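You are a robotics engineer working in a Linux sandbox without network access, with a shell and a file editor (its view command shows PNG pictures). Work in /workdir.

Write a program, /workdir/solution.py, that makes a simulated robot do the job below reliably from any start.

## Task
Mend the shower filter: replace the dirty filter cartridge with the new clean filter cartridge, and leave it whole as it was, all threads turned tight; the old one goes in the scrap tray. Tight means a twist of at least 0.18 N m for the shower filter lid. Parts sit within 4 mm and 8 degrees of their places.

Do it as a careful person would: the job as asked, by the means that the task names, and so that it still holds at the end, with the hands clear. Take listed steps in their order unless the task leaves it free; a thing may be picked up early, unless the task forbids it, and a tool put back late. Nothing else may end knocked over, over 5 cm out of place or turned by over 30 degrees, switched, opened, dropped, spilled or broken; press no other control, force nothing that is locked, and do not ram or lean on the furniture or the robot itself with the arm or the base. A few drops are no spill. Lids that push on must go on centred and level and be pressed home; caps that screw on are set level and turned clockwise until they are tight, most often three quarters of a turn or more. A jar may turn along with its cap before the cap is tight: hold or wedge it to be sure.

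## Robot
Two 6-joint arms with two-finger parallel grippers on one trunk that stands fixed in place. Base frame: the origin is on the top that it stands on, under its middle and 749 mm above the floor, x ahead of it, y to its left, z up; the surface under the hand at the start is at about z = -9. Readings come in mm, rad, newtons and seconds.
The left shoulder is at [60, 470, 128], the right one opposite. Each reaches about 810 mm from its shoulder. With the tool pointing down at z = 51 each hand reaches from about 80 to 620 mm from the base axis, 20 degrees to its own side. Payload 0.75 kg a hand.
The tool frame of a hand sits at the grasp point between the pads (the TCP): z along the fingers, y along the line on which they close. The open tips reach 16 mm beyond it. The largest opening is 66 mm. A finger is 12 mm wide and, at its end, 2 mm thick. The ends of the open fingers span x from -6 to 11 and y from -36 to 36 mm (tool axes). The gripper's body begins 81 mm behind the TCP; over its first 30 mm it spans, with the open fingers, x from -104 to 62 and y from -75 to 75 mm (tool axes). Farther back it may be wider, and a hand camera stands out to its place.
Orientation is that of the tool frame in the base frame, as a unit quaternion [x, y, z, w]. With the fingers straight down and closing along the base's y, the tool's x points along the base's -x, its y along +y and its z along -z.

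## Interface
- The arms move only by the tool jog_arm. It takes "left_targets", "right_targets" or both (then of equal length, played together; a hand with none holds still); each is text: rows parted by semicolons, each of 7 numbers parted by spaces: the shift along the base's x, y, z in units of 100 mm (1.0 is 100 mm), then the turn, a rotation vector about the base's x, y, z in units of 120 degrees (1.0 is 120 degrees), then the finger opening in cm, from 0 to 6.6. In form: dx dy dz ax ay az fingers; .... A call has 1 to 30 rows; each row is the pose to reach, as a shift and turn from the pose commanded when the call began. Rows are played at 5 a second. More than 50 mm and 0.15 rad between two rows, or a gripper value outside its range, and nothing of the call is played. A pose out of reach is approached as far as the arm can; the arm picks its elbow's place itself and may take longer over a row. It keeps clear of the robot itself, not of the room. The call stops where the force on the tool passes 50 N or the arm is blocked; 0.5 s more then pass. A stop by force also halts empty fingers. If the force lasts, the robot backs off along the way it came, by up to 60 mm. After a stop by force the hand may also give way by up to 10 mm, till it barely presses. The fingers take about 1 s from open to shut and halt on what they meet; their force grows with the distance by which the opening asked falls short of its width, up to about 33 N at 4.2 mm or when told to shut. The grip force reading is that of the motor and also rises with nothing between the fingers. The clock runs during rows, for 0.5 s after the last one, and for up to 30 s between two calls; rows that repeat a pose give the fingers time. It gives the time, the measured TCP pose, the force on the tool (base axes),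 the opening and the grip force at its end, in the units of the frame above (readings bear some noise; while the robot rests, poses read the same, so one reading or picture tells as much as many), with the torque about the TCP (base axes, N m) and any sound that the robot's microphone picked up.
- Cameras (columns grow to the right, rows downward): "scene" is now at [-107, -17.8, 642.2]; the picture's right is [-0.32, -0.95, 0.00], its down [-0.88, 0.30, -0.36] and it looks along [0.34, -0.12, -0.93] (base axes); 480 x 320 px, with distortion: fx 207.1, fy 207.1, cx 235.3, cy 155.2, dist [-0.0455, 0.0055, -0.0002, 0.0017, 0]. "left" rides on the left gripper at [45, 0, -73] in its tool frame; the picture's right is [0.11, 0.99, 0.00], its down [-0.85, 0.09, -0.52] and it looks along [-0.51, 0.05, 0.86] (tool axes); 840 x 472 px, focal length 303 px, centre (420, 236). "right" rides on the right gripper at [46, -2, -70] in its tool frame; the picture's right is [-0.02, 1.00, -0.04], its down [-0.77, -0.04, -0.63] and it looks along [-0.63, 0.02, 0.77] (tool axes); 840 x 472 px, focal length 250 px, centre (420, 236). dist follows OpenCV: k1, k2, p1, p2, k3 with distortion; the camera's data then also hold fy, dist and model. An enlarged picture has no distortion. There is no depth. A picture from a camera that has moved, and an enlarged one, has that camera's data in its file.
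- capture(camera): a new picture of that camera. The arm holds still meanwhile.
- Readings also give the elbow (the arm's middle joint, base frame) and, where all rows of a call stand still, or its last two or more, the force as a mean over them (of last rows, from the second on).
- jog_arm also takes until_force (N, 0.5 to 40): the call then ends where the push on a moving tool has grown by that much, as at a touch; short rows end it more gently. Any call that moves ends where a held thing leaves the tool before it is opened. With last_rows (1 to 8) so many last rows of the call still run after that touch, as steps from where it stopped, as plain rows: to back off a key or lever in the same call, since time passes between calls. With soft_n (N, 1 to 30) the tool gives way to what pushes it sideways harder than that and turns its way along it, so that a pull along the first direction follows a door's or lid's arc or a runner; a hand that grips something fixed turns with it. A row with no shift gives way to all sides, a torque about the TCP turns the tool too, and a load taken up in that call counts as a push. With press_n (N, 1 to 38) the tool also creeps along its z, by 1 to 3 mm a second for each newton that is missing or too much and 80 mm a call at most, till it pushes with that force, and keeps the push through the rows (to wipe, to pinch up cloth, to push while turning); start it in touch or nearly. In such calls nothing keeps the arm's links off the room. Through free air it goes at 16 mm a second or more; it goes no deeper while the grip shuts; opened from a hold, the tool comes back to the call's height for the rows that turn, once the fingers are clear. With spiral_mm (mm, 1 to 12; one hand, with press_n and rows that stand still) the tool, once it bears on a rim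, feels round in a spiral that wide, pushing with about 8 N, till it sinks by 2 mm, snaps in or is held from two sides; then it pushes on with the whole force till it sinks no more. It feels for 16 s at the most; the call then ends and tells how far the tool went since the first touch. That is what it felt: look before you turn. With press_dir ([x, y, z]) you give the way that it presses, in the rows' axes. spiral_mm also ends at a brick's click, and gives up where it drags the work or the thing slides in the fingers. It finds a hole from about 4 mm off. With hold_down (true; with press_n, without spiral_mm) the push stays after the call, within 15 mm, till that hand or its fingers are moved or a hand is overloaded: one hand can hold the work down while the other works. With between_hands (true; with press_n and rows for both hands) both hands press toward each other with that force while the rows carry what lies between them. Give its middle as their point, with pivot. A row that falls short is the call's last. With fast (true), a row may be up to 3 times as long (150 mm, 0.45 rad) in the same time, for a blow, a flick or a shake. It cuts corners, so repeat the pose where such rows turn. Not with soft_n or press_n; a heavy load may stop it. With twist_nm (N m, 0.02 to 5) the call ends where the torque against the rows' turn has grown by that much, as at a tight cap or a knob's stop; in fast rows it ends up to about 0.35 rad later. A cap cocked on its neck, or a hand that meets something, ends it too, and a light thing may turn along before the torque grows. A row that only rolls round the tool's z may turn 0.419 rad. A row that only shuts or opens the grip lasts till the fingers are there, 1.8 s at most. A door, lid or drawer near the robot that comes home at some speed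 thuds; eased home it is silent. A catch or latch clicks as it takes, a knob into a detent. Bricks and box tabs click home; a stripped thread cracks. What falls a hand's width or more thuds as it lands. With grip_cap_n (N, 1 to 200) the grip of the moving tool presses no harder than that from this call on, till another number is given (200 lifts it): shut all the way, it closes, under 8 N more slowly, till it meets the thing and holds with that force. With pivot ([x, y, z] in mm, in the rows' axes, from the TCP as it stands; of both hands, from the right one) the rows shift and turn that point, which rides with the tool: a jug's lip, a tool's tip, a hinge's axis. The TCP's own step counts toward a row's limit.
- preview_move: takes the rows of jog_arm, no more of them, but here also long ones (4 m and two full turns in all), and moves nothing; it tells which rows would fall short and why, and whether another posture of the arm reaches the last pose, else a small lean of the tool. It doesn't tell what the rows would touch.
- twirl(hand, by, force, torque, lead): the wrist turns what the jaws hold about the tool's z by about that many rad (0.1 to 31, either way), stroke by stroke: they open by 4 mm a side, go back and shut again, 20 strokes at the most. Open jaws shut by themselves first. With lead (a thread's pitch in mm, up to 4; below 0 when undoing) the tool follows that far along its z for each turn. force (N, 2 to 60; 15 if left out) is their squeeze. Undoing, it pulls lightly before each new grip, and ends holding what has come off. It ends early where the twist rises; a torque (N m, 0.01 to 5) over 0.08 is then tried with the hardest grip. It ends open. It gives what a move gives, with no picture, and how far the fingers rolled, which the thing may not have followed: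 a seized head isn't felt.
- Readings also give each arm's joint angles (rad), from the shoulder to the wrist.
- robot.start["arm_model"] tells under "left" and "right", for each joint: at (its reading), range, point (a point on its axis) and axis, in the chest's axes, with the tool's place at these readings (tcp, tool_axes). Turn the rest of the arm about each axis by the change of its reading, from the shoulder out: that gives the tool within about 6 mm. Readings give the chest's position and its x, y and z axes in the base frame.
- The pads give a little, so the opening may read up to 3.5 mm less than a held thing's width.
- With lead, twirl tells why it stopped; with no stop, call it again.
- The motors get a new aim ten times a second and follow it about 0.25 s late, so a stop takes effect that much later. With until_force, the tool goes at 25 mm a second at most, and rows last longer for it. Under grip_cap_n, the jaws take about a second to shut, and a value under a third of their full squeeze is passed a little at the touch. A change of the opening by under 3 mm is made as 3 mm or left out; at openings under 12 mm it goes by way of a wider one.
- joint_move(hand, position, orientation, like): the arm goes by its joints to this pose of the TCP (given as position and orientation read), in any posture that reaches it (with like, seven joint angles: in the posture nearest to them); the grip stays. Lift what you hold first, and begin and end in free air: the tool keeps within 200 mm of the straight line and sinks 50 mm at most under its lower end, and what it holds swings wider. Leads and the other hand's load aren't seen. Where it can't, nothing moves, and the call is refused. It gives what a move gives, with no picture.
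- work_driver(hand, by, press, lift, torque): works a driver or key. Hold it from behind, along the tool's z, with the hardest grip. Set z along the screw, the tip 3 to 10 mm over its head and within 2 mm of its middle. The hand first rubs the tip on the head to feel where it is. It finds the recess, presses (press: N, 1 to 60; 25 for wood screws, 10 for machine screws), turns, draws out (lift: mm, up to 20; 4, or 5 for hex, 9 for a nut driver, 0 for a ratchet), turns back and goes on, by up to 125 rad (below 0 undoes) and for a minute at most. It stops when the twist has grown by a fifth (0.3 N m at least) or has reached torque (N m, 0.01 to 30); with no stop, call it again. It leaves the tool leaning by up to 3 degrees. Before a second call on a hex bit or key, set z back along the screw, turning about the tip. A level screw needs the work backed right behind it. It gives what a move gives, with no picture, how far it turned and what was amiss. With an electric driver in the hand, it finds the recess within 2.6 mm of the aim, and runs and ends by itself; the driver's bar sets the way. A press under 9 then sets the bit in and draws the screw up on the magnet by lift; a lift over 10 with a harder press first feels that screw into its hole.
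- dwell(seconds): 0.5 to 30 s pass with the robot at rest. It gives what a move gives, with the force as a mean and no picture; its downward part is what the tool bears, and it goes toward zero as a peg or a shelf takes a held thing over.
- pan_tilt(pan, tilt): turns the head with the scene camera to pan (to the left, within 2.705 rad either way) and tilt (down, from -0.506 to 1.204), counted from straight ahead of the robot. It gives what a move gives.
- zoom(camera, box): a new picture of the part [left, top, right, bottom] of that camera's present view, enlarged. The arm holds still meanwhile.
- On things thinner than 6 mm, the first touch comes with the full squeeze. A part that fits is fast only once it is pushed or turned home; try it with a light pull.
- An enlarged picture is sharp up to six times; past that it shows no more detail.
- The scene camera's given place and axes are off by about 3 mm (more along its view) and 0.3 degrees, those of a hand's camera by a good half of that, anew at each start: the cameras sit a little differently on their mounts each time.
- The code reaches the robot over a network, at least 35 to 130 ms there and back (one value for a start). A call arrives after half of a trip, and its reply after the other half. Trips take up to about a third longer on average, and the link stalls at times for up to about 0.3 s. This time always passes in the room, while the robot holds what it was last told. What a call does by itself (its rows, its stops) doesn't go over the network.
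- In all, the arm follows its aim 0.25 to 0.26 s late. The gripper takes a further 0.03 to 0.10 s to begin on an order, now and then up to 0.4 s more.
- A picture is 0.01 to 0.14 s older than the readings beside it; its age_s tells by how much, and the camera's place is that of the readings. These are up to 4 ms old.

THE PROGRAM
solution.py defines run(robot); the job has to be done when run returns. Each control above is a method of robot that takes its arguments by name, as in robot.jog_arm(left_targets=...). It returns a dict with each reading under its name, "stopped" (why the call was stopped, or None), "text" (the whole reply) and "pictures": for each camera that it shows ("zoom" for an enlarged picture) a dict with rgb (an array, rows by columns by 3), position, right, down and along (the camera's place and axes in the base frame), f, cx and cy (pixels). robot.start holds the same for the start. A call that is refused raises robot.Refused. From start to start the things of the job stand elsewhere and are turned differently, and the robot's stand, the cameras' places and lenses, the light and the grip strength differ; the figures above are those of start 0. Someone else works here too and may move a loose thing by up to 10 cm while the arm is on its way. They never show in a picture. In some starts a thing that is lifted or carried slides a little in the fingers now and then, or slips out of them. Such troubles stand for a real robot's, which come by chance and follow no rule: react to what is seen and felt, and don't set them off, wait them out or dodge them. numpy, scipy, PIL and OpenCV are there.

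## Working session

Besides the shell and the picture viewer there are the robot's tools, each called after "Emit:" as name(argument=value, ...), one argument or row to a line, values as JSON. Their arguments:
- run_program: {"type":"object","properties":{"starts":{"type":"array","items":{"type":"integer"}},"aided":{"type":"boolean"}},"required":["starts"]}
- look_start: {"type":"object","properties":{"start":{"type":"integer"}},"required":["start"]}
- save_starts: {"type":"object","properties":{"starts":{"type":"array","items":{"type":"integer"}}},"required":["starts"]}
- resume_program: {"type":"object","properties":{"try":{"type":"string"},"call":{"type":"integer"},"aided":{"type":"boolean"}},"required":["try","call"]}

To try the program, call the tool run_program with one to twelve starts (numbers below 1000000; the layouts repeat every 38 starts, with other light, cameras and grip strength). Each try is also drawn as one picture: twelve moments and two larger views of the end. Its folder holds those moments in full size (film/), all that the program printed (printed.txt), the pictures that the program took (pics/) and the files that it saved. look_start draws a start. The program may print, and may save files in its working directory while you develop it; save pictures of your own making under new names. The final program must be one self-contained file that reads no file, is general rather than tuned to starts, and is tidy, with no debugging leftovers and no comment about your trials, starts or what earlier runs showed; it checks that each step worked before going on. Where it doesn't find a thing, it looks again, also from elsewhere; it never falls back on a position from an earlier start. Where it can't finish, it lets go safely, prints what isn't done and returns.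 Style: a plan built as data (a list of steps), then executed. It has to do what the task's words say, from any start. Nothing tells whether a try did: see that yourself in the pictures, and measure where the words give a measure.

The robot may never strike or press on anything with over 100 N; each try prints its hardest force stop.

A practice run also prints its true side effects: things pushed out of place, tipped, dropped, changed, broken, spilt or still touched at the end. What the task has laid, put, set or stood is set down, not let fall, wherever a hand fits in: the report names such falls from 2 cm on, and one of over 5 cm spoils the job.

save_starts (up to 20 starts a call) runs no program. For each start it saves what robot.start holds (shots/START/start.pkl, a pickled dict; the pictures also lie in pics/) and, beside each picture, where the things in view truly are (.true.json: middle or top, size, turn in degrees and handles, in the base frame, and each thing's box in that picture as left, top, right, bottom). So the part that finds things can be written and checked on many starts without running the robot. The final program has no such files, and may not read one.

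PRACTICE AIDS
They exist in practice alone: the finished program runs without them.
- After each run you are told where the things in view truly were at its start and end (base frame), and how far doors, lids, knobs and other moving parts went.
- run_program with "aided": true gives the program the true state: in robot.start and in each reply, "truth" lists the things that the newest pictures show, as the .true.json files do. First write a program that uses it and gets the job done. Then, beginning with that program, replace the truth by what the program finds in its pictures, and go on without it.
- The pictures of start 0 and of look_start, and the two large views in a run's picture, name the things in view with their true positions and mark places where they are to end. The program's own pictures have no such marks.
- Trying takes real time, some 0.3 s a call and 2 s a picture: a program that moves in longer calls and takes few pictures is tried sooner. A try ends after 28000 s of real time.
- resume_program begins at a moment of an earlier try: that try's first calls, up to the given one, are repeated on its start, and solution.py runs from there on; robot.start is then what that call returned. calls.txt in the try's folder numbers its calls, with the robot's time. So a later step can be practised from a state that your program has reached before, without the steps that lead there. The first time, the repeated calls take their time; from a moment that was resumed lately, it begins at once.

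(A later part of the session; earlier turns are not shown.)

```bash
cd /workdir && wc -l src/*.py dev/*.py && cat dev/mk.sh && cat src/a_kin.py src/b_parts.py
```

```text
   231 src/a_kin.py
   121 src/b_parts.py
   161 src/c_view.py
   115 src/d_calib.py
   209 src/e_arm.py
   328 src/f_scene.py
   298 src/g_plan.py
   179 src/h_job.py
   361 src/i_repair.py
    53 src/y_run.py
    54 dev/base.py
    27 dev/carve.py
    21 dev/ctl.py
    38 dev/ctl2.py
    52 dev/ctl3.py
    16 dev/ctl4.py
     4 dev/ed.py
    40 dev/exp1.py
    12 dev/exp10.py
    24 dev/exp11.py
    21 dev/exp12.py
    24 dev/exp2.py
    42 dev/exp3.py
    27 dev/exp4.py
    15 dev/exp5.py
    15 dev/exp6.py
    18 dev/exp7.py
     8 dev/exp8.py
    23 dev/exp9.py
     9 dev/falseq.py
    31 dev/fitk.py
    33 dev/fitk2.py
    14 dev/full.py
    19 dev/kin.py
    72 dev/leaf.py
    41 dev/lib.py
    12 dev/mont.py
    21 dev/nk.py
    19 dev/pl1.py
     9 dev/pl2.py
    12 dev/pl3.py
    22 dev/rep.py
     9 dev/showfit.py
   115 dev/spy.py
     3 dev/st.py
    21 dev/sv0.py
    23 dev/sv1.py
    29 dev/sv2.py
    20 dev/t1.py
    19 dev/t2.py
    18 dev/tab.py
    29 dev/tex1.py
     8 dev/zerr.py
  3145 total
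#!/bin/sh
cd /workdir; cat src/[a-y]_*.py dev/spy.py dev/$1.py > solution.py; python3 -m py_compile solution.py
import collections
import contextlib
import functools
import itertools
import math
from dataclasses import dataclass, replace
from typing import Callable

import cv2
import numpy as np
from scipy.spatial.transform import Rotation

UP = np.array([0.0, 0.0, 1.0])
ORIGIN = np.zeros(3)
SIDES = ("left", "right")
OTHER = {"left": "right", "right": "left"}
INWARD = {"left": -1, "right": 1}   # the way that an arm swings toward the middle


class Trouble(Exception):
    """Something did not work out."""


# ---------------------------------------------------------------- geometry

def unit(v):
    return v / (np.linalg.norm(v, axis=-1, keepdims=True) + 1e-12)


def length(v):
    return float(np.linalg.norm(v))


def wrap(angle):
    return (angle + math.pi) % (2 * math.pi) - math.pi


def heading(angle):
    return np.array([math.cos(angle), math.sin(angle), 0.0])


def turn(vector):
    return Rotation.from_rotvec(vector).as_matrix()


def turn_vector(matrix):
    return Rotation.from_matrix(matrix).as_rotvec()


def degrees_between(a, b):
    return math.degrees(math.atan2(length(np.cross(a, b)), a @ b))


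def turn_onto(a, b):
    """The smallest rotation that takes direction a to direction b."""
    return turn(unit(np.cross(a, b)) * math.radians(degrees_between(a, b)))


def across(axis):
    """Two unit vectors square to the axis and to each other."""
    first = unit(np.cross(axis, np.eye(3)[np.argmin(np.abs(axis))]))
    return first, np.cross(axis, first)


def about(index, angle):
    c, s = math.cos(angle), math.sin(angle)
    i, j = (index + 1) % 3, (index + 2) % 3
    matrix = np.eye(3)
    matrix[i, i], matrix[j, j], matrix[i, j], matrix[j, i] = c, c, -s, s
    return matrix


def lattice(xs, ys):
    """Points of the plane z = 0, xs by ys by 3."""
    return np.stack(np.meshgrid(xs, ys, [0.0], indexing="ij"), -1)[:, :, 0]


@dataclass(frozen=True, eq=False)
class Pose:
    p: np.ndarray
    R: np.ndarray

    def __matmul__(self, other):
        return Pose(self.p + self.R @ other.p, self.R @ other.R)

    def inverse(self):
        return Pose(-self.p @ self.R, self.R.T)

    def apply(self, points):
        return self.p + points @ self.R.T

    def shifted(self, by):
        return Pose(self.p + by, self.R)

    def backed(self, distance):
        return self.shifted(-distance * self.R[:, 2])

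    def turned(self, matrix, pivot):
        return Pose(pivot + matrix @ (self.p - pivot), matrix @ self.R)

    def toward(self, other, share):
        spin = turn_vector(other.R @ self.R.T)
        return Pose(self.p + share * (other.p - self.p), turn(share * spin) @ self.R)

    def gap(self, other):
        """Distance (mm) and angle (rad) to another pose."""
        return length(other.p - self.p), length(turn_vector(other.R @ self.R.T))


BASE = Pose(ORIGIN, np.eye(3))


@functools.cache
def unit_skin(counts, is_round):
    """Points on the surface of the unit box or cylinder."""
    points = np.array(list(itertools.product(*(np.linspace(-1, 1, n) for n in counts))))
    points = points[np.abs(points).max(1) == 1]
    if is_round:
        points[:, :2] /= np.maximum(1, np.linalg.norm(points[:, :2], axis=1, keepdims=True))
    return points


@dataclass(frozen=True, eq=False)
class Solid:
    """A box, or a cylinder along its z."""
    pose: Pose
    half: np.ndarray
    is_round: bool = False

    @staticmethod
    def box(frame, *spans):
        low, high = np.array(spans, float).T
        return Solid(Pose(frame.apply((low + high) / 2), frame.R), np.abs(high - low) / 2)

    @staticmethod
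    def rod(start, end, radius):
        start, end = np.asarray(start, float), np.asarray(end, float)
        axis = unit(end - start)
        pose = Pose((start + end) / 2, np.column_stack([*across(axis), axis]))
        return Solid(pose, np.array([radius, radius, length(end - start) / 2]), True)

    def moved(self, pose):
        return replace(self, pose=pose @ self.pose)

    def skin(self):
        return self.pose.apply(unit_skin(tuple(2 + int(h / 9) for h in self.half), self.is_round) * self.half)

    def distance(self, points):
        local = np.abs((points - self.pose.p) @ self.pose.R)
        if self.is_round:
            local[..., 0], local[..., 1] = np.hypot(local[..., 0], local[..., 1]), 0
        beyond = local - self.half
        return np.linalg.norm(np.maximum(beyond, 0), axis=-1) + np.minimum(beyond.max(-1), 0)

    def hides(self, points):
        """Which of the points it hides from the origin."""
        eye, rays = -self.pose.p @ self.pose.R, points @ self.pose.R + 1e-9
        first, second = (-self.half - eye) / rays, (self.half - eye) / rays
        enter = np.maximum(np.minimum(first, second).max(-1), 0)
        leave = np.minimum(np.maximum(first, second).min(-1), 1)
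        if not self.is_round:
            return enter < leave
        flat = rays[..., :2]
        nearest = np.clip(-flat @ eye[:2] / (flat ** 2).sum(-1), enter, leave)
        return (enter < leave) & (np.linalg.norm(eye[:2] + nearest[..., None] * flat, axis=-1) < self.half[0])


# -------------------------------------------------------------- kinematics

SHOULDER = {"left": np.array([60.0, 470.0, 128.0]), "right": np.array([60.0, -470.0, 128.0])}
LINKS = np.array([[0, 0, 0], [0, 0, 0], [59.55, 0, 300], [200, 0, 0], [100, 0, 0], [0, 0, 0]])
JOINT_AXES = (2, 1, 1, 0, 1, 0)
JOINT_ZERO = np.array([0, 0, math.pi / 2, 0, 0, 0])
JOINT_LOW = np.array([-2.9, -1.7, 0.35, -2.9, -1.72, -2.9])
JOINT_HIGH = np.array([2.9, 1.14, 2.95, 2.9, 2.12, 2.9])
UPPER_ARM, FOREARM, HAND = length(LINKS[2]), 300.0, 199.75
WRIST_TO_TOOL = np.array([[0.0, 0, 1], [0, 1, 0], [-1, 0, 0]])
PAD = np.array([2.5, 0.0, 6.0])     # middle of the finger pads, in the tool's frame


def tool_axes(azimuth, pitch):
    """Fingers along the azimuth (rad), pitched down (degrees), closing on a level line."""
    return about(2, azimuth) @ about(1, math.radians(pitch)) @ WRIST_TO_TOOL


def bearing(side, point):
    return math.atan2(point[1] - SHOULDER[side][1], point[0] - SHOULDER[side][0])


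def link_frames(side, joints):
    """The frames of the six links and, last, of the tool."""
    frames, frame = [], Pose(SHOULDER[side], np.eye(3))
    for link, axis, angle in zip(LINKS, JOINT_AXES, joints - JOINT_ZERO):
        frame = frame @ Pose(link, about(axis, angle))
        frames.append(frame)
    return frames + [frame @ Pose(np.array([HAND, 0, 0]), WRIST_TO_TOOL)]


def forward(side, joints):
    return link_frames(side, joints)[-1]


def jacobian(side, joints):
    """How the tool shifts and turns with each joint."""
    frames = link_frames(side, joints)
    axes = np.array([frame.R[:, i] for frame, i in zip(frames, JOINT_AXES)])
    return np.c_[np.cross(axes, frames[6].p - np.array([frame.p for frame in frames[:6]])), axes].T


def inverse(side, pose, near=None):
    """Elbow-up joint angles for a tool pose, with the wrist nearest to `near`; None if out of reach."""
    wrist = pose.p - HAND * pose.R[:, 2] - SHOULDER[side]
    span = length(wrist)
    if not 120 < span < UPPER_ARM + FOREARM - 4:
        return None
    waist = math.atan2(wrist[1], wrist[0])
    rise = math.asin(wrist[2] / span)
    upper = rise + math.acos((UPPER_ARM ** 2 + span ** 2 - FOREARM ** 2) / (2 * UPPER_ARM * span))
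    dip = math.acos((FOREARM ** 2 + span ** 2 - UPPER_ARM ** 2) / (2 * FOREARM * span)) - rise
    shoulder = math.atan2(LINKS[2, 2], LINKS[2, 0]) - upper
    rest = (about(2, waist) @ about(1, dip)).T @ pose.R @ WRIST_TO_TOOL.T
    wanted = 0.0 if near is None else near[3]
    roll = math.atan2(rest[1, 0], -rest[2, 0]) if rest[0, 0] < 0.99999 else wanted
    if abs(wrap(roll - wanted)) > math.pi / 2:
        roll = wrap(roll + math.pi)
    rest = about(0, roll).T @ rest
    joints = np.array([waist, shoulder, dip - shoulder + math.pi / 2, roll,
                       math.atan2(-rest[2, 0], rest[0, 0]), math.atan2(-rest[1, 2], rest[1, 1])])
    return joints if np.all(joints > JOINT_LOW) and np.all(joints < JOINT_HIGH) else None


# --------------------------------------------------------------- the parts
# Proportions in mm at scale 1; the scale itself is measured at run time.

CARTRIDGE_R, CARTRIDGE_H, CAP_H = 18.5, 95.0, 4.8
HOUSING_R, HOUSING_H, WALL_R, FLOOR_H = 28.0, 78.0, 26.8, 14.0
COLLAR_LOW, LID_SEAT, NECK_R, BORE_R = 62.2, 66.4, 24.4, 22.4
LID_R, LID_H, NIPPLE_R, NIPPLE_H = 28.5, 70.0, 10.0, 13.0


@dataclass(frozen=True, eq=False)
class Shape:
    """A round part, described by the edges that it shows."""
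    profile: tuple      # (height, radius) of what is opaque
    circles: tuple      # (radius, height)
    walls: tuple        # (radius, from, to)
    panes: tuple = ()   # (radius, from, to) of what is see-through
    loose_above: float = math.inf   # what lies above this height may stand a little higher

    @property
    def height(self):
        return self.profile[-1][0]

    @property
    def radius(self):
        return max(r for _, r in self.profile)

    def topped(self, other, z, join):
        """This shape up to the height `join`, and from there on another one that stands at height z."""
        return Shape(tuple((h, r) for h, r in self.profile if h <= join) + ((join, other.profile[0][1]),)
                     + tuple((h + z, r) for h, r in other.profile[1:]),
                     tuple((r, h) for r, h in self.circles if h <= join)
                     + tuple((r, h + z) for r, h in other.circles if h + z > join + 1),
                     self.walls + tuple((r, max(a + z, join + 1), b + z) for r, a, b in other.walls),
                     self.panes, join + 1)


CARTRIDGE = Shape(
    ((0, CARTRIDGE_R), (CARTRIDGE_H, CARTRIDGE_R)),
    ((CARTRIDGE_R, 0.4), (CARTRIDGE_R, CAP_H), (CARTRIDGE_R, CARTRIDGE_H - CAP_H),
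     (CARTRIDGE_R, CARTRIDGE_H - 0.4), (9.0, CARTRIDGE_H), (9.0, 0.0)),
    ((18.1, CAP_H, CARTRIDGE_H - CAP_H),))
LID = Shape(
    ((0, LID_R), (47.0, LID_R), (52.0, 26.8), (LID_H - NIPPLE_H, NIPPLE_R), (LID_H, NIPPLE_R)),
    ((LID_R, 0.4), (LID_R, 47.0), (26.8, 52.0), (9.6, LID_H), (6.0, LID_H)),
    ((LID_R, 1.0, 47.0), (NIPPLE_R, LID_H - NIPPLE_H, LID_H)))
EMPTY_HOUSING = Shape(
    ((0, HOUSING_R), (FLOOR_H, HOUSING_R), (FLOOR_H, 0), (COLLAR_LOW, 0), (COLLAR_LOW, HOUSING_R),
     (LID_SEAT, HOUSING_R), (LID_SEAT, NECK_R), (HOUSING_H, NECK_R)),
    ((HOUSING_R, 0.5), (HOUSING_R, FLOOR_H - 0.4), (HOUSING_R, COLLAR_LOW), (HOUSING_R, LID_SEAT - 0.3),
     (NECK_R, HOUSING_H), (BORE_R, HOUSING_H)),
    ((HOUSING_R, 1.0, FLOOR_H),),
    ((WALL_R, FLOOR_H, COLLAR_LOW),))
FULL_HOUSING = Shape(
    tuple((h, max(r, CARTRIDGE_R)) for h, r in EMPTY_HOUSING.profile),
    EMPTY_HOUSING.circles + ((CARTRIDGE_R, FLOOR_H + 0.2),),
    EMPTY_HOUSING.walls + ((18.1, FLOOR_H + CAP_H, COLLAR_LOW),),
    EMPTY_HOUSING.panes)
OPEN_FILTER = FULL_HOUSING.topped(CARTRIDGE, FLOOR_H, HOUSING_H)
CLOSED_FILTER = FULL_HOUSING.topped(LID, LID_SEAT, LID_SEAT)


@dataclass(frozen=True, eq=False)
class Body:
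    """A shape at a place: the middle of its foot, and its axis."""
    shape: Shape
    foot: np.ndarray
    axis: np.ndarray
    scale: float
    play: float = 0.0   # how far its loose upper part stands high

    def at(self, height):
        return self.foot + self.axis * height * self.scale

    @property
    def middle(self):
        return self.at(self.shape.height / 2)

    @property
    def top(self):
        return self.at(self.shape.height) + self.play * self.axis

    @property
    def radius(self):
        return self.shape.radius * self.scale

    def moved(self, pose):
        return replace(self, foot=pose.apply(self.foot), axis=pose.R @ self.axis)

    def solids(self):
        def level(height):
            return self.at(height) + self.play * (height > self.shape.loose_above) * self.axis
        rings = [((r + s) / 2, low, high) for (low, r), (high, s) in itertools.pairwise(self.shape.profile)]
        return [Solid.rod(level(low), level(high), self.scale * r)
                for r, low, high in (*rings, *self.shape.panes) if high > low and r > 0]

    def outline(self, eye, spacing=2.0):
        """Points on the edges that show from the eye, their directions, and which of them are loose."""
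        shape = self.shape
        frame = np.array([*across(self.axis), self.axis])
        eye = frame @ (eye - self.foot) / self.scale
        points, tangents = [], []
        for r, z in shape.circles:
            a = np.linspace(0, 2 * math.pi, int(2 * math.pi * max(r, 12) / spacing), endpoint=False)
            points.append(np.c_[r * np.cos(a), r * np.sin(a), np.full(len(a), z)])
            tangents.append(np.c_[-np.sin(a), np.cos(a), np.zeros(len(a))])
        for (r, low, high), sign in itertools.product(shape.walls, (-1, 1)):
            if length(eye[:2]) > 1.1 * r:
                a = math.atan2(eye[1], eye[0]) + sign * math.acos(r / length(eye[:2]))
                foreshortened = length(eye[:2]) / length(eye - UP * low)
                z = np.arange(low + 1, high, spacing / foreshortened)
                points.append(r * heading(a) + np.outer(z, UP))
                tangents.append(np.tile(UP, (len(z), 1)))
        points, tangents = np.vstack(points), np.vstack(tangents)
        sight = points[:, None] + unit(eye - points)[:, None] * np.geomspace(0.25, 140, 50)[:, None]
        solid = np.interp(sight[..., 2], *zip(*shape.profile), left=0, right=0)
        shows = ~(np.hypot(sight[..., 0], sight[..., 1]) < solid - 0.7).any(1)
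        loose = points[shows, 2] > shape.loose_above
        placed = self.foot + self.scale * points[shows] @ frame + np.outer(loose * self.play, self.axis)
        return placed, tangents[shows] @ frame, loose
```

```bash
cd /workdir && cat src/g_plan.py
```

```text
# ---------------------------------------------------------------- planning

MAST_ROOM = [Solid.rod((0, 0, -20), (0, 0, 45), 64), Solid.rod((0, 0, 45), (0, 0, 110), 54),
             Solid.rod((-8, 0, 105), (-82, 0, 600), 42)]
BAY = np.array([[0, 1, 0, 588], [0.339, 0.941, 0, 606], [-0.339, 0.941, 0, 594], [0.981, 0.196, 0, 562],
                [-0.912, 0, -0.410, 30]])   # planes over (x, |y|, z) that the arms stay within, for the walls' sake
MARGIN = 6.0            # the least room that a hand keeps at work
STAND_OFF = 45.0        # how far short of a grip the hand stops to look
STRAIGHT_WRIST = 0.2    # the wrist never stops straighter than this (rad)
WIDE_BITE = 23.0        # how much lower the fingers are on the lid's wall than on its nipple


def grip_width(shape):
    return 2 * {CARTRIDGE: CARTRIDGE_R, OPEN_FILTER: NECK_R}.get(shape, NIPPLE_R)


def opening_for(shape):
    return min(WIDE_OPEN, grip_width(shape) + 20)


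def grip_on(body, tilt=0.0):
    """How a body sits in the tool's frame when it is taken at its top, the fingers tilted by so many degrees."""
    bite = {CARTRIDGE: 23 if body.axis[2] > 0.5 else 52, OPEN_FILTER: 41}.get(body.shape, 11) * body.scale
    sin, cos = math.sin(math.radians(tilt)), math.cos(math.radians(tilt))
    axis = np.array([-sin, 0, -cos])
    depth = bite - 10 * cos - 7 * abs(sin)
    return replace(body, foot=PAD - axis * (length(body.top - body.foot) - depth), axis=axis)


def stance(held, body, azimuth):
    """The tool's pose that puts what it holds in the place of this body."""
    axes = tool_axes(azimuth, 90)
    axes = turn_onto(axes @ held.axis, body.axis) @ axes
    return Pose(body.foot - axes @ held.foot, axes)


def side_grip(housing, axes):
    return Pose(housing.foot + max(50 * housing.scale, 49.5) * UP - axes @ (PAD + 2 * UP), axes)


def lid_grip(lid, azimuth, wide=False):
    return stance(grip_on(lid), lid, azimuth).backed(-WIDE_BITE * wide)


def stride(joints, others):
    return length((others - joints) * [2, 2, 2, 1, 1, 0.5])


def divided(corners, step):
    return [joints for a, b in itertools.pairwise(corners) for joints in np.linspace(a, b, 2 + int(stride(a, b) / step))[1:]]


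def stops_along(leg):
    return max((divided(leg, step) for step in (1.5, 1.1, 0.8, 0.6)),
               key=lambda stops: min(STRAIGHT_WRIST / 2, *(abs(joints[4]) for joints in stops)))


def detours(start, goal):
    """Lists of poses to pass on the way, the short and low ones first."""
    random, ways = np.random.default_rng(0), [(0, [])]
    for spread, rise in itertools.product((0, 0, 40, 40, 80, 80, 150), [8, 12, 25, 50, 80, 120, 160, 220] * 6):
        shifts = np.c_[random.normal(0, spread, (2, 2)), rise * random.uniform(0.6, 1, 2)]
        turned = random.choice([0, 0, 0.5, 1]), random.choice([1, 1, 0.5, 0])
        vias = [Pose(end.p + shift, start.toward(goal, share).R)
                for end, shift, share in zip((start, goal), shifts, sorted(turned))]
        way = sum(length(b.p - a.p) for a, b in itertools.pairwise([start, *vias, goal]))
        ways.append((way + 2 * rise, vias))
    return [vias for _, vias in sorted(ways, key=lambda way: way[0])]


def explore(start, end, is_open):
    """Grow trees of postures from both ends till they meet. Gives the corners of that way, or None."""
    random, trees = np.random.default_rng(0), ([[start]], [[end]])
    for tree, other in [trees, trees[::-1]] * 1500:
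        aim = np.clip(random.normal(start + random.random(6) * (end - start), 0.35), JOINT_LOW + 0.1, JOINT_HIGH - 0.1)
        branch = min(tree, key=lambda branch: stride(branch[-1], aim))
        tip = branch[-1] + (aim - branch[-1]) * min(1, random.uniform(0.15, 1) / stride(branch[-1], aim))
        if abs(tip[4]) > STRAIGHT_WRIST and is_open(branch[-1], tip):
            tree.append(branch + [tip])
            rest = min(other, key=lambda branch: stride(branch[-1], tip))
            if is_open(tip, rest[-1]):
                way = tree[-1] + rest[::-1]
                return shortened(way if way[0] is start else way[::-1], is_open)
    return None


def shortened(way, is_open):
    if len(way) < 3:
        return way
    farthest = next(index for index in range(len(way) - 1, 0, -1) if index == 1 or is_open(way[0], way[index]))
    return way[:1] + shortened(way[farthest:], is_open)


@dataclass
class Hold:
    """One hand holds the housing from the side; the other turns the lid from above, between two azimuths,
    by its nipple or, for more twist, with a wide grip on its wall."""
    holder: Arm
    axes: np.ndarray
    turner: Arm
    least: float
    most: float
    wide: bool = False


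@dataclass
class Transfer:
    """How an arm takes a part in order to bring it to a place."""
    arm: Arm
    tilt: float
    azimuth: float
    place: np.ndarray


class Planner:
    """Finds postures and ways that keep clear of the scene."""

    def __init__(self, scene):
        self.scene, self.arms, self.calibration = scene, scene.rig.arms, scene.calibration

    def obstacles(self, but=(), arm=None):
        """What is in the way; if an arm is given, the other arm is among it."""
        solids = MAST_ROOM + self.scene.solids(but) + self.scene.tray_walls()
        solids += [part.zone for part in self.scene.lost_parts() if part.zone]
        return solids + (self.arms[OTHER[arm.side]].solids() if arm else [])

    def clearance(self, solids, obstacles):
        """The room (mm, up to 40) between these solids and the obstacles, the table or the bay's bounds."""
        points = np.vstack([solid.skin() for solid in solids])
        folded = np.c_[points[:, 0], np.abs(points[:, 1]), points[:, 2]]
        room = min(40.0, points[:, 2].min() - self.calibration.table + 2, (BAY[:, 3] - folded @ BAY[:, :3].T).min())
        low, high = points.min(0), points.max(0)
        for solid in obstacles:
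            extent = np.abs(solid.pose.R) @ solid.half + max(room, 0)
            if np.all(solid.pose.p + extent > low) and np.all(solid.pose.p - extent < high):
                room = min(room, solid.distance(points).min())
        return room

    def room_in(self, arm, joints, opening, obstacles, load=()):
        """The room that the arm has in this posture, with a load that is given in the tool's frame."""
        solids = arm.solids(joints, opening)[1:] + [solid.moved(arm.pose_at(joints)) for solid in load]
        return min([self.clearance(solids, obstacles), *(100 * length((joints - met)[:3]) - 5 for met in arm.blocked_at)])

    def room_at(self, arm, pose, opening, obstacles):
        joints = arm.solve(pose)
        return -math.inf if joints is None else self.room_in(arm, joints, opening, obstacles)

    def route(self, arm, goal, margin=18.0):
        """The postures to pass on a clear way to the goal; None if there is none."""
        obstacles, start, end = self.obstacles(arm=arm), arm.joints, arm.solve(goal)
        load = [solid for part in self.scene.parts if part.hand is arm for solid in part.body.solids()]

        def room(joints):
            return self.room_in(arm, joints, arm.width, obstacles, load)

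        def is_clear(joints):
            here = arm.pose_at(joints).p
            return room(joints) > min(margin, *(spare - 3 + 0.12 * length(here - p) for p, spare in ends))

        def is_open(*corners):
            path = divided(corners, 0.1)
            return all(map(is_clear, [*corners[1:], *path[::4], *path[2::4], *path[1::2]]))

        if end is None or room(end) < 0:
            return None
        ends = [(arm.pose.p, room(start)), (goal.p, room(end))]
        ways = ([start, *map(arm.solve, vias), end] for vias in detours(arm.pose, goal))
        corners = next((way for way in ways if all(joints is not None for joints in way) and is_open(*way)), None)
        corners = corners or explore(start, end, is_open)
        return corners and [joints for leg in itertools.pairwise(corners) for joints in stops_along(leg)]

    def viewpoint(self, arm, target, distance, taken):
        """A pose to look at the target from, unlike the postures taken so far; or None."""
        def novelty(pose):
            return min((stride(arm.solve(pose), joints) for joints in taken), default=math.inf)

        obstacles = self.obstacles(arm=arm)
        poses = (Pose(target, tool_axes(bearing(arm.side, target) + swing, pitch) @ about(2, roll)).backed(distance)
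                 for roll in (0, 1.3, -1.3) for swing in (0, 0.6, -0.6, 1.1, -1.1) for pitch in (50, 30, 65, 85))
        poses = [pose for pose in poses if self.room_at(arm, pose, WIDE_OPEN, obstacles) > 25
                 and abs(arm.solve(pose)[4]) > STRAIGHT_WRIST and novelty(pose) > 0.5]
        return max(poses, key=lambda pose: min(novelty(pose), 1.6) - 0.1 * stride(arm.joints, arm.solve(pose)), default=None)

    def is_on_housing(self, body):
        housing = self.scene.housing
        return (body.shape in (CARTRIDGE, LID) and housing.known
                and length((body.foot - self.scene.body(housing).foot)[:2]) < 25)

    def headroom(self, body):
        """How far a body has to rise to be clear of what it stands in."""
        rim = self.calibration.table + TRAY_RIM * self.scene.in_tray(body.foot)
        if self.is_on_housing(body):
            rim = self.scene.body(self.scene.housing).at((EMPTY_HOUSING if body.shape is CARTRIDGE else OPEN_FILTER).height)[2]
        return max(0.0, rim + 14 + body.radius * length(body.axis[:2]) - body.foot[2])

    def azimuths(self, arm, part, held, body, also=(), among=None):
        """Yields the azimuths at which the arm, with this grip, can take or leave the part in the place of the body."""
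        but = (part, self.scene.housing) if self.is_on_housing(body) else (part,)
        obstacles = self.obstacles(but) + list(also)
        if body.axis[2] < 0.5:
            among = math.atan2(body.axis[1], body.axis[0]) + np.array([0, math.pi])
        elif among is None:
            among = bearing(arm.side, body.foot) + 0.35 * np.array(sorted(range(-9, 10), key=abs))
        rise = (self.headroom(body) + 8) * UP
        for azimuth in among:
            pose = stance(held, body, azimuth)
            if all(self.room_at(arm, stop, opening_for(body.shape), obstacles) > MARGIN
                   for stop in (pose.shifted(rise), pose, pose.backed(STAND_OFF))) and abs(arm.solve(pose)[4]) > STRAIGHT_WRIST:
                yield azimuth

    def arrival(self, part, place):
        """An azimuth at which a held part can be stood on the place; or None. The filter is never turned."""
        arm, closing = part.hand, part.hand.pose.R[:, 1]
        among = [math.atan2(-closing[0], closing[1])] if part is self.scene.housing else None
        return next(self.azimuths(arm, part, part.body, replace(part.body, foot=place, axis=UP),
                                  self.arms[OTHER[arm.side]].solids(), among), None)

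    def transfer(self, part, places, tilts, start=None, sides=SIDES, keep_free=()):
        """The first way to bring the part to one of the places with a single grip; or None."""
        start, keeps_azimuth = start or self.scene.body(part), part is self.scene.housing

        @functools.cache
        def takes(side, tilt):
            return list(itertools.islice(self.azimuths(self.arms[side], part, grip_on(start, tilt), start, keep_free),
                                         None if keeps_azimuth else 1))

        sides = sorted(sides, key=lambda side: length(start.foot - SHOULDER[side]))
        for tilt, side, place in itertools.product(tilts, sides, places):
            if takes(side, tilt):
                for azimuth in self.azimuths(self.arms[side], part, grip_on(start, tilt), replace(start, foot=place, axis=UP),
                                             among=takes(side, tilt) if keeps_azimuth else None):
                    return Transfer(self.arms[side], tilt, azimuth if keeps_azimuth else takes(side, tilt)[0], place)
        return None

    def spots(self, part, near, keep_free=(), room=35.0):
        """Free places on the table for the part, the nearest first."""
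        points = MAP[::6, ::6].reshape(-1, 3)
        radius = part.shape.radius * self.calibration.scale
        points = points[(on_map(self.scene.inland, points) > radius + room) & (points[:, 0] > 0)]
        points = points + self.calibration.table * UP
        for solid, height in itertools.product([self.scene.tray, *self.obstacles(but=(part,)), *keep_free], (10, 70)):
            points = points[solid.distance(points + height * UP) > radius + room]
        return sorted(points, key=lambda point: length(point - near))

    def hold(self, place, but=()):
        """The best way to hold the housing at this place and turn its lid; or None."""
        housing = Body(CLOSED_FILTER, self.scene.ground(place), UP, self.calibration.scale)
        obstacles, options = self.obstacles(but=(self.scene.housing, *but)), []
        for side, turner in self.arms.items():
            if turner.solve(lid_grip(housing, bearing(side, housing.foot)).backed(65)) is not None:
                holder, postures = self.arms[OTHER[side]], self.lid_postures(turner, housing, obstacles, False)
                for ease, axes, solids in self.side_grips(holder, housing, obstacles)[:4]:
                    least, most = self.sweep(postures, solids)
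                    if most - least > 1.7:
                        options.append((ease + 3.3 * (most - least), Hold(holder, axes, turner, least, most)))
        return max(options, key=lambda option: option[0], default=(0, None))[1]

    def widened(self, hold):
        """The same hold with a wide grip on the lid, if there is room for that."""
        housing = replace(self.scene.body(self.scene.housing), play=0.0)
        postures = self.lid_postures(hold.turner, housing, self.obstacles(but=(self.scene.housing,)), True)
        least, most = self.sweep(postures, hold.holder.solids())
        return replace(hold, least=least, most=most, wide=True) if most - least > 0.5 else hold

    def lid_postures(self, arm, housing, obstacles, wide):
        """For azimuths all round: the arm's solids as it grips the lid, or None where it can't."""
        opening, postures = WIDE_OPEN if wide else opening_for(LID), {}
        for azimuth in bearing(arm.side, housing.foot) + np.linspace(-2.7, 2.7, 19):
            pose = lid_grip(housing, azimuth, wide)
            fits = self.room_at(arm, pose, opening, obstacles) > MARGIN
            postures[azimuth] = arm.solids(arm.solve(pose), opening)[1:] if fits else None
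        return postures

    def sweep(self, postures, holder):
        """The ends of the longest run of azimuths that keep clear of the holding arm's solids."""
        def is_clear(azimuth):
            return postures[azimuth] is not None and self.clearance(postures[azimuth], holder) > MARGIN

        run = max((list(run) for clear, run in itertools.groupby(postures, is_clear) if clear), key=len, default=[0])
        return run[0], run[-1]

    def side_grips(self, arm, housing, obstacles):
        """Ways to take the housing from the side, the easiest first: (ease, tool axes, the arm's solids)."""
        grips = []
        for swing in np.arange(-1.35, 1.4, 0.15):
            axes = tool_axes(bearing(arm.side, housing.foot) + swing, 14)
            pose = side_grip(housing, axes)
            stops = [pose, pose.backed(STAND_OFF), pose.backed(STAND_OFF).shifted(30 * UP)]
            path = [arm.solve(stop) for stop in stops]
            if any(joints is None or abs(joints[4]) < STRAIGHT_WRIST or abs(joints[3] - path[0][3]) > 1 for joints in path):
                continue
            if min(self.room_at(arm, stop, WIDE_OPEN, obstacles) for stop in stops) > MARGIN:
                points = np.vstack([solid.skin() for joints in path[:2] for solid in arm.solids(joints, WIDE_OPEN)[3:]])
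                room = min(solid.distance(points).min() for solid in obstacles)
                grips.append((0.5 * min(room, 25) + 10 - 4 * abs(swing), axes, arm.solids(path[0], WIDE_OPEN)))
        return sorted(grips, key=lambda grip: -grip[0])
```

```bash
cd /workdir && cat src/h_job.py
```

```text
# ----------------------------------------------------------------- handling

TILTS = (0, 15, 30, 45)                     # of the fingers against a standing part, in degrees
LYING_TILTS = (-50, -60, -40, -70, 60, 70)


class Handler:
    """Moves the arms about, and parts from place to place."""

    def __init__(self, robot):
        self.rig = Rig(robot)
        self.arms, self.calibration = self.rig.arms, self.rig.calibration
        self.scene = Scene(self.rig)
        self.planner = Planner(self.scene)
        self.at_work = []       # the arms whose fingers are round a part

    # -- moving

    def travel(self, arm, goal, margin=18.0):
        path = self.planner.route(arm, goal, margin) or self.planner.route(arm, goal, margin / 2)
        if path is None:
            raise Trouble(f"the {arm.side} arm has no clear way")
        for joints in path:
            arm.glide(joints)

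    @staticmethod
    def rest_pose(arm):
        azimuth = 0.3 * INWARD[arm.side]
        return Pose(SHOULDER[arm.side] + 250 * heading(azimuth) + 190 * UP, tool_axes(azimuth, 90))

    def park(self, arm):
        self.withdraw(arm)
        if arm.pose.gap(self.rest_pose(arm))[0] > 40:
            self.travel(arm, self.rest_pose(arm))

    def release(self, arm):
        if arm.opening == 0:
            arm.fingers(float(np.clip(arm.width + 20, opening_for(LID), WIDE_OPEN)))

    def withdraw(self, arm, distance=STAND_OFF):
        """Ease off, open the fingers and draw them back."""
        if arm in self.at_work:
            arm.bear()
            self.release(arm)
            self.at_work.remove(arm)
            arm.line(arm.pose.backed(distance), step=8.0)

    # -- looking

    def look_from_all_round(self, sees, what):
        """Call sees(camera) from one viewpoint after another until it succeeds."""
        if sees("scene"):
            return
        for arm, swing in itertools.product(self.arms.values(), (0.5, 1.0)):
            azimuth = swing * INWARD[arm.side]
            lookout = Pose(SHOULDER[arm.side] + 330 * heading(azimuth) + 130 * UP, tool_axes(azimuth, 75))
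            if self.planner.route(arm, lookout):
                self.travel(arm, lookout)
                seen = sees(arm.side)
                self.park(arm)
                if seen or sees("scene"):
                    return
        raise Trouble(f"the {what} is not to be seen")

    def find_lost_parts(self):
        for part in self.scene.lost_parts():
            self.look_from_all_round(functools.partial(self.scene.find, part=part), part.name)

    def look_round(self, arm):
        """Before a hand closes in: make sure that nothing near it has been moved."""
        below = arm.pose.p - np.outer(np.arange(0, 250, 25), UP)
        if any(solid.distance(below).min() < 90 for solid in self.scene.review()):
            raise Trouble("something has been moved")

    # -- taking and leaving

    def shut_on(self, arm, width, what):
        arm.fingers(0.0)
        if not -5.5 < arm.width - width * self.calibration.scale < 2.5:
            raise Trouble(f"the fingers did not shut on the {what}")

    def reach_for(self, arm, part, tilt, azimuth):
        """Bring the open fingers round a part's top, looking again on the way."""
        def grip():
            body = self.scene.body(part)
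            return stance(grip_on(body, tilt), body, azimuth)

        arm.fingers(opening_for(part.shape))
        self.travel(arm, grip().backed(STAND_OFF))
        self.look_round(arm)
        self.scene.expect(arm.side, part)
        arm.settle(grip().backed(STAND_OFF - 15), 1.5, height_within=3.0)
        self.scene.expect(arm.side, part)
        self.at_work.append(arm)
        arm.settle(grip())

    def lift(self, part):
        """Raise a held part clear of what it stands in."""
        arm = part.hand
        arm.line(arm.pose.shifted(self.planner.headroom(self.scene.body(part)) * UP), step=6.0)
        self.scene.check_grip(part)

    def pick(self, part, transfer):
        arm, other = transfer.arm, self.arms[OTHER[transfer.arm.side]]
        if other not in self.at_work:
            self.park(other)
        self.reach_for(arm, part, transfer.tilt, transfer.azimuth)
        self.shut_on(arm, grip_width(part.shape), part.name)
        body = self.scene.body(part).moved(arm.pose.inverse())
        self.scene.note(part, body=replace(body, foot=body.foot * [1, 0, 1], axis=unit(body.axis * [1, 0, 1])), hand=arm)
        self.lift(part)

    @staticmethod
    def poised(part, foot, azimuth):
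        """The tool's pose at which a held part stands upright on this point."""
        return stance(part.body, replace(part.body, foot=foot, axis=UP), azimuth)

    def carry(self, part, place, azimuth=None):
        """Carry a held part to just over a place. Gives the azimuth at which it arrives."""
        azimuth = self.planner.arrival(part, place) if azimuth is None else azimuth
        if azimuth is None:
            raise Trouble(f"the {part.name} cannot be brought there as it is held")
        rise = self.planner.headroom(replace(part.body, foot=place, axis=UP))
        self.travel(part.hand, self.poised(part, place + rise * UP, azimuth))
        self.scene.check_grip(part)
        self.look_round(part.hand)
        return azimuth

    def lower(self, part, level):
        """Lower a held part as if to a little under this level. Gives how far over the level it comes to rest."""
        part.hand.bear((level - 6 - self.scene.body(part).foot[2]) * UP)
        return self.scene.body(part).foot[2] - level

    def set_down(self, part, place):
        """Stand a held part on the table or in the tray."""
        arm, scene = part.hand, self.scene
        azimuth = self.carry(part, place)
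        arm.settle(self.poised(part, place + 8 * UP, azimuth), 1.5, part.body.foot, 3.0)
        if self.lower(part, place[2]) < -3:
            self.lower(part, place[2] - 5)
        scene.check_grip(part)
        body = scene.body(part)
        if body.foot[2] > place[2] + 12 or degrees_between(body.axis, UP) > 8:
            raise Trouble(f"the {part.name} does not stand on its place")
        scene.note_standing(part, body.foot)
        self.withdraw(arm)
        scene.expect(arm.side, part)

    def set_aside(self, part, keep_free=()):
        """Stand a held part on the nearest free spot."""
        for spot in self.planner.spots(part, self.scene.body(part).foot, keep_free):
            if self.planner.arrival(part, spot) is not None:
                return self.set_down(part, spot)
        raise Trouble(f"there is no free spot for the {part.name}")

    def shift(self, part, places, tilts):
        """Stand a part on the first of the places that an arm can bring it to."""
        transfer = self.planner.transfer(part, places, tilts if self.scene.body(part).axis[2] > 0.5 else LYING_TILTS)
        if transfer is None:
            raise Trouble(f"no arm can move the {part.name}")
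        self.pick(part, transfer)
        self.set_down(part, transfer.place)

    def make_ready(self, part, place, tilts, sides=SIDES, keep_free=()):
        """Stand the part up and bring it within reach, if need be. Gives the transfer to the place."""
        def transfer(start):
            return self.planner.transfer(part, [place], tilts, start, sides, keep_free) if start.axis[2] > 0.5 else None

        body = self.scene.body(part)
        if transfer(body) is None:
            spots = (spot for spot in self.planner.spots(part, (body.foot + place) / 2, keep_free)[:150:3]
                     if transfer(replace(body, foot=spot, axis=UP)))
            self.shift(part, list(itertools.islice(spots, 25)), TILTS)
        found = transfer(self.scene.body(part))
        if found is None:
            raise Trouble(f"the {part.name} is out of reach")
        return found
```

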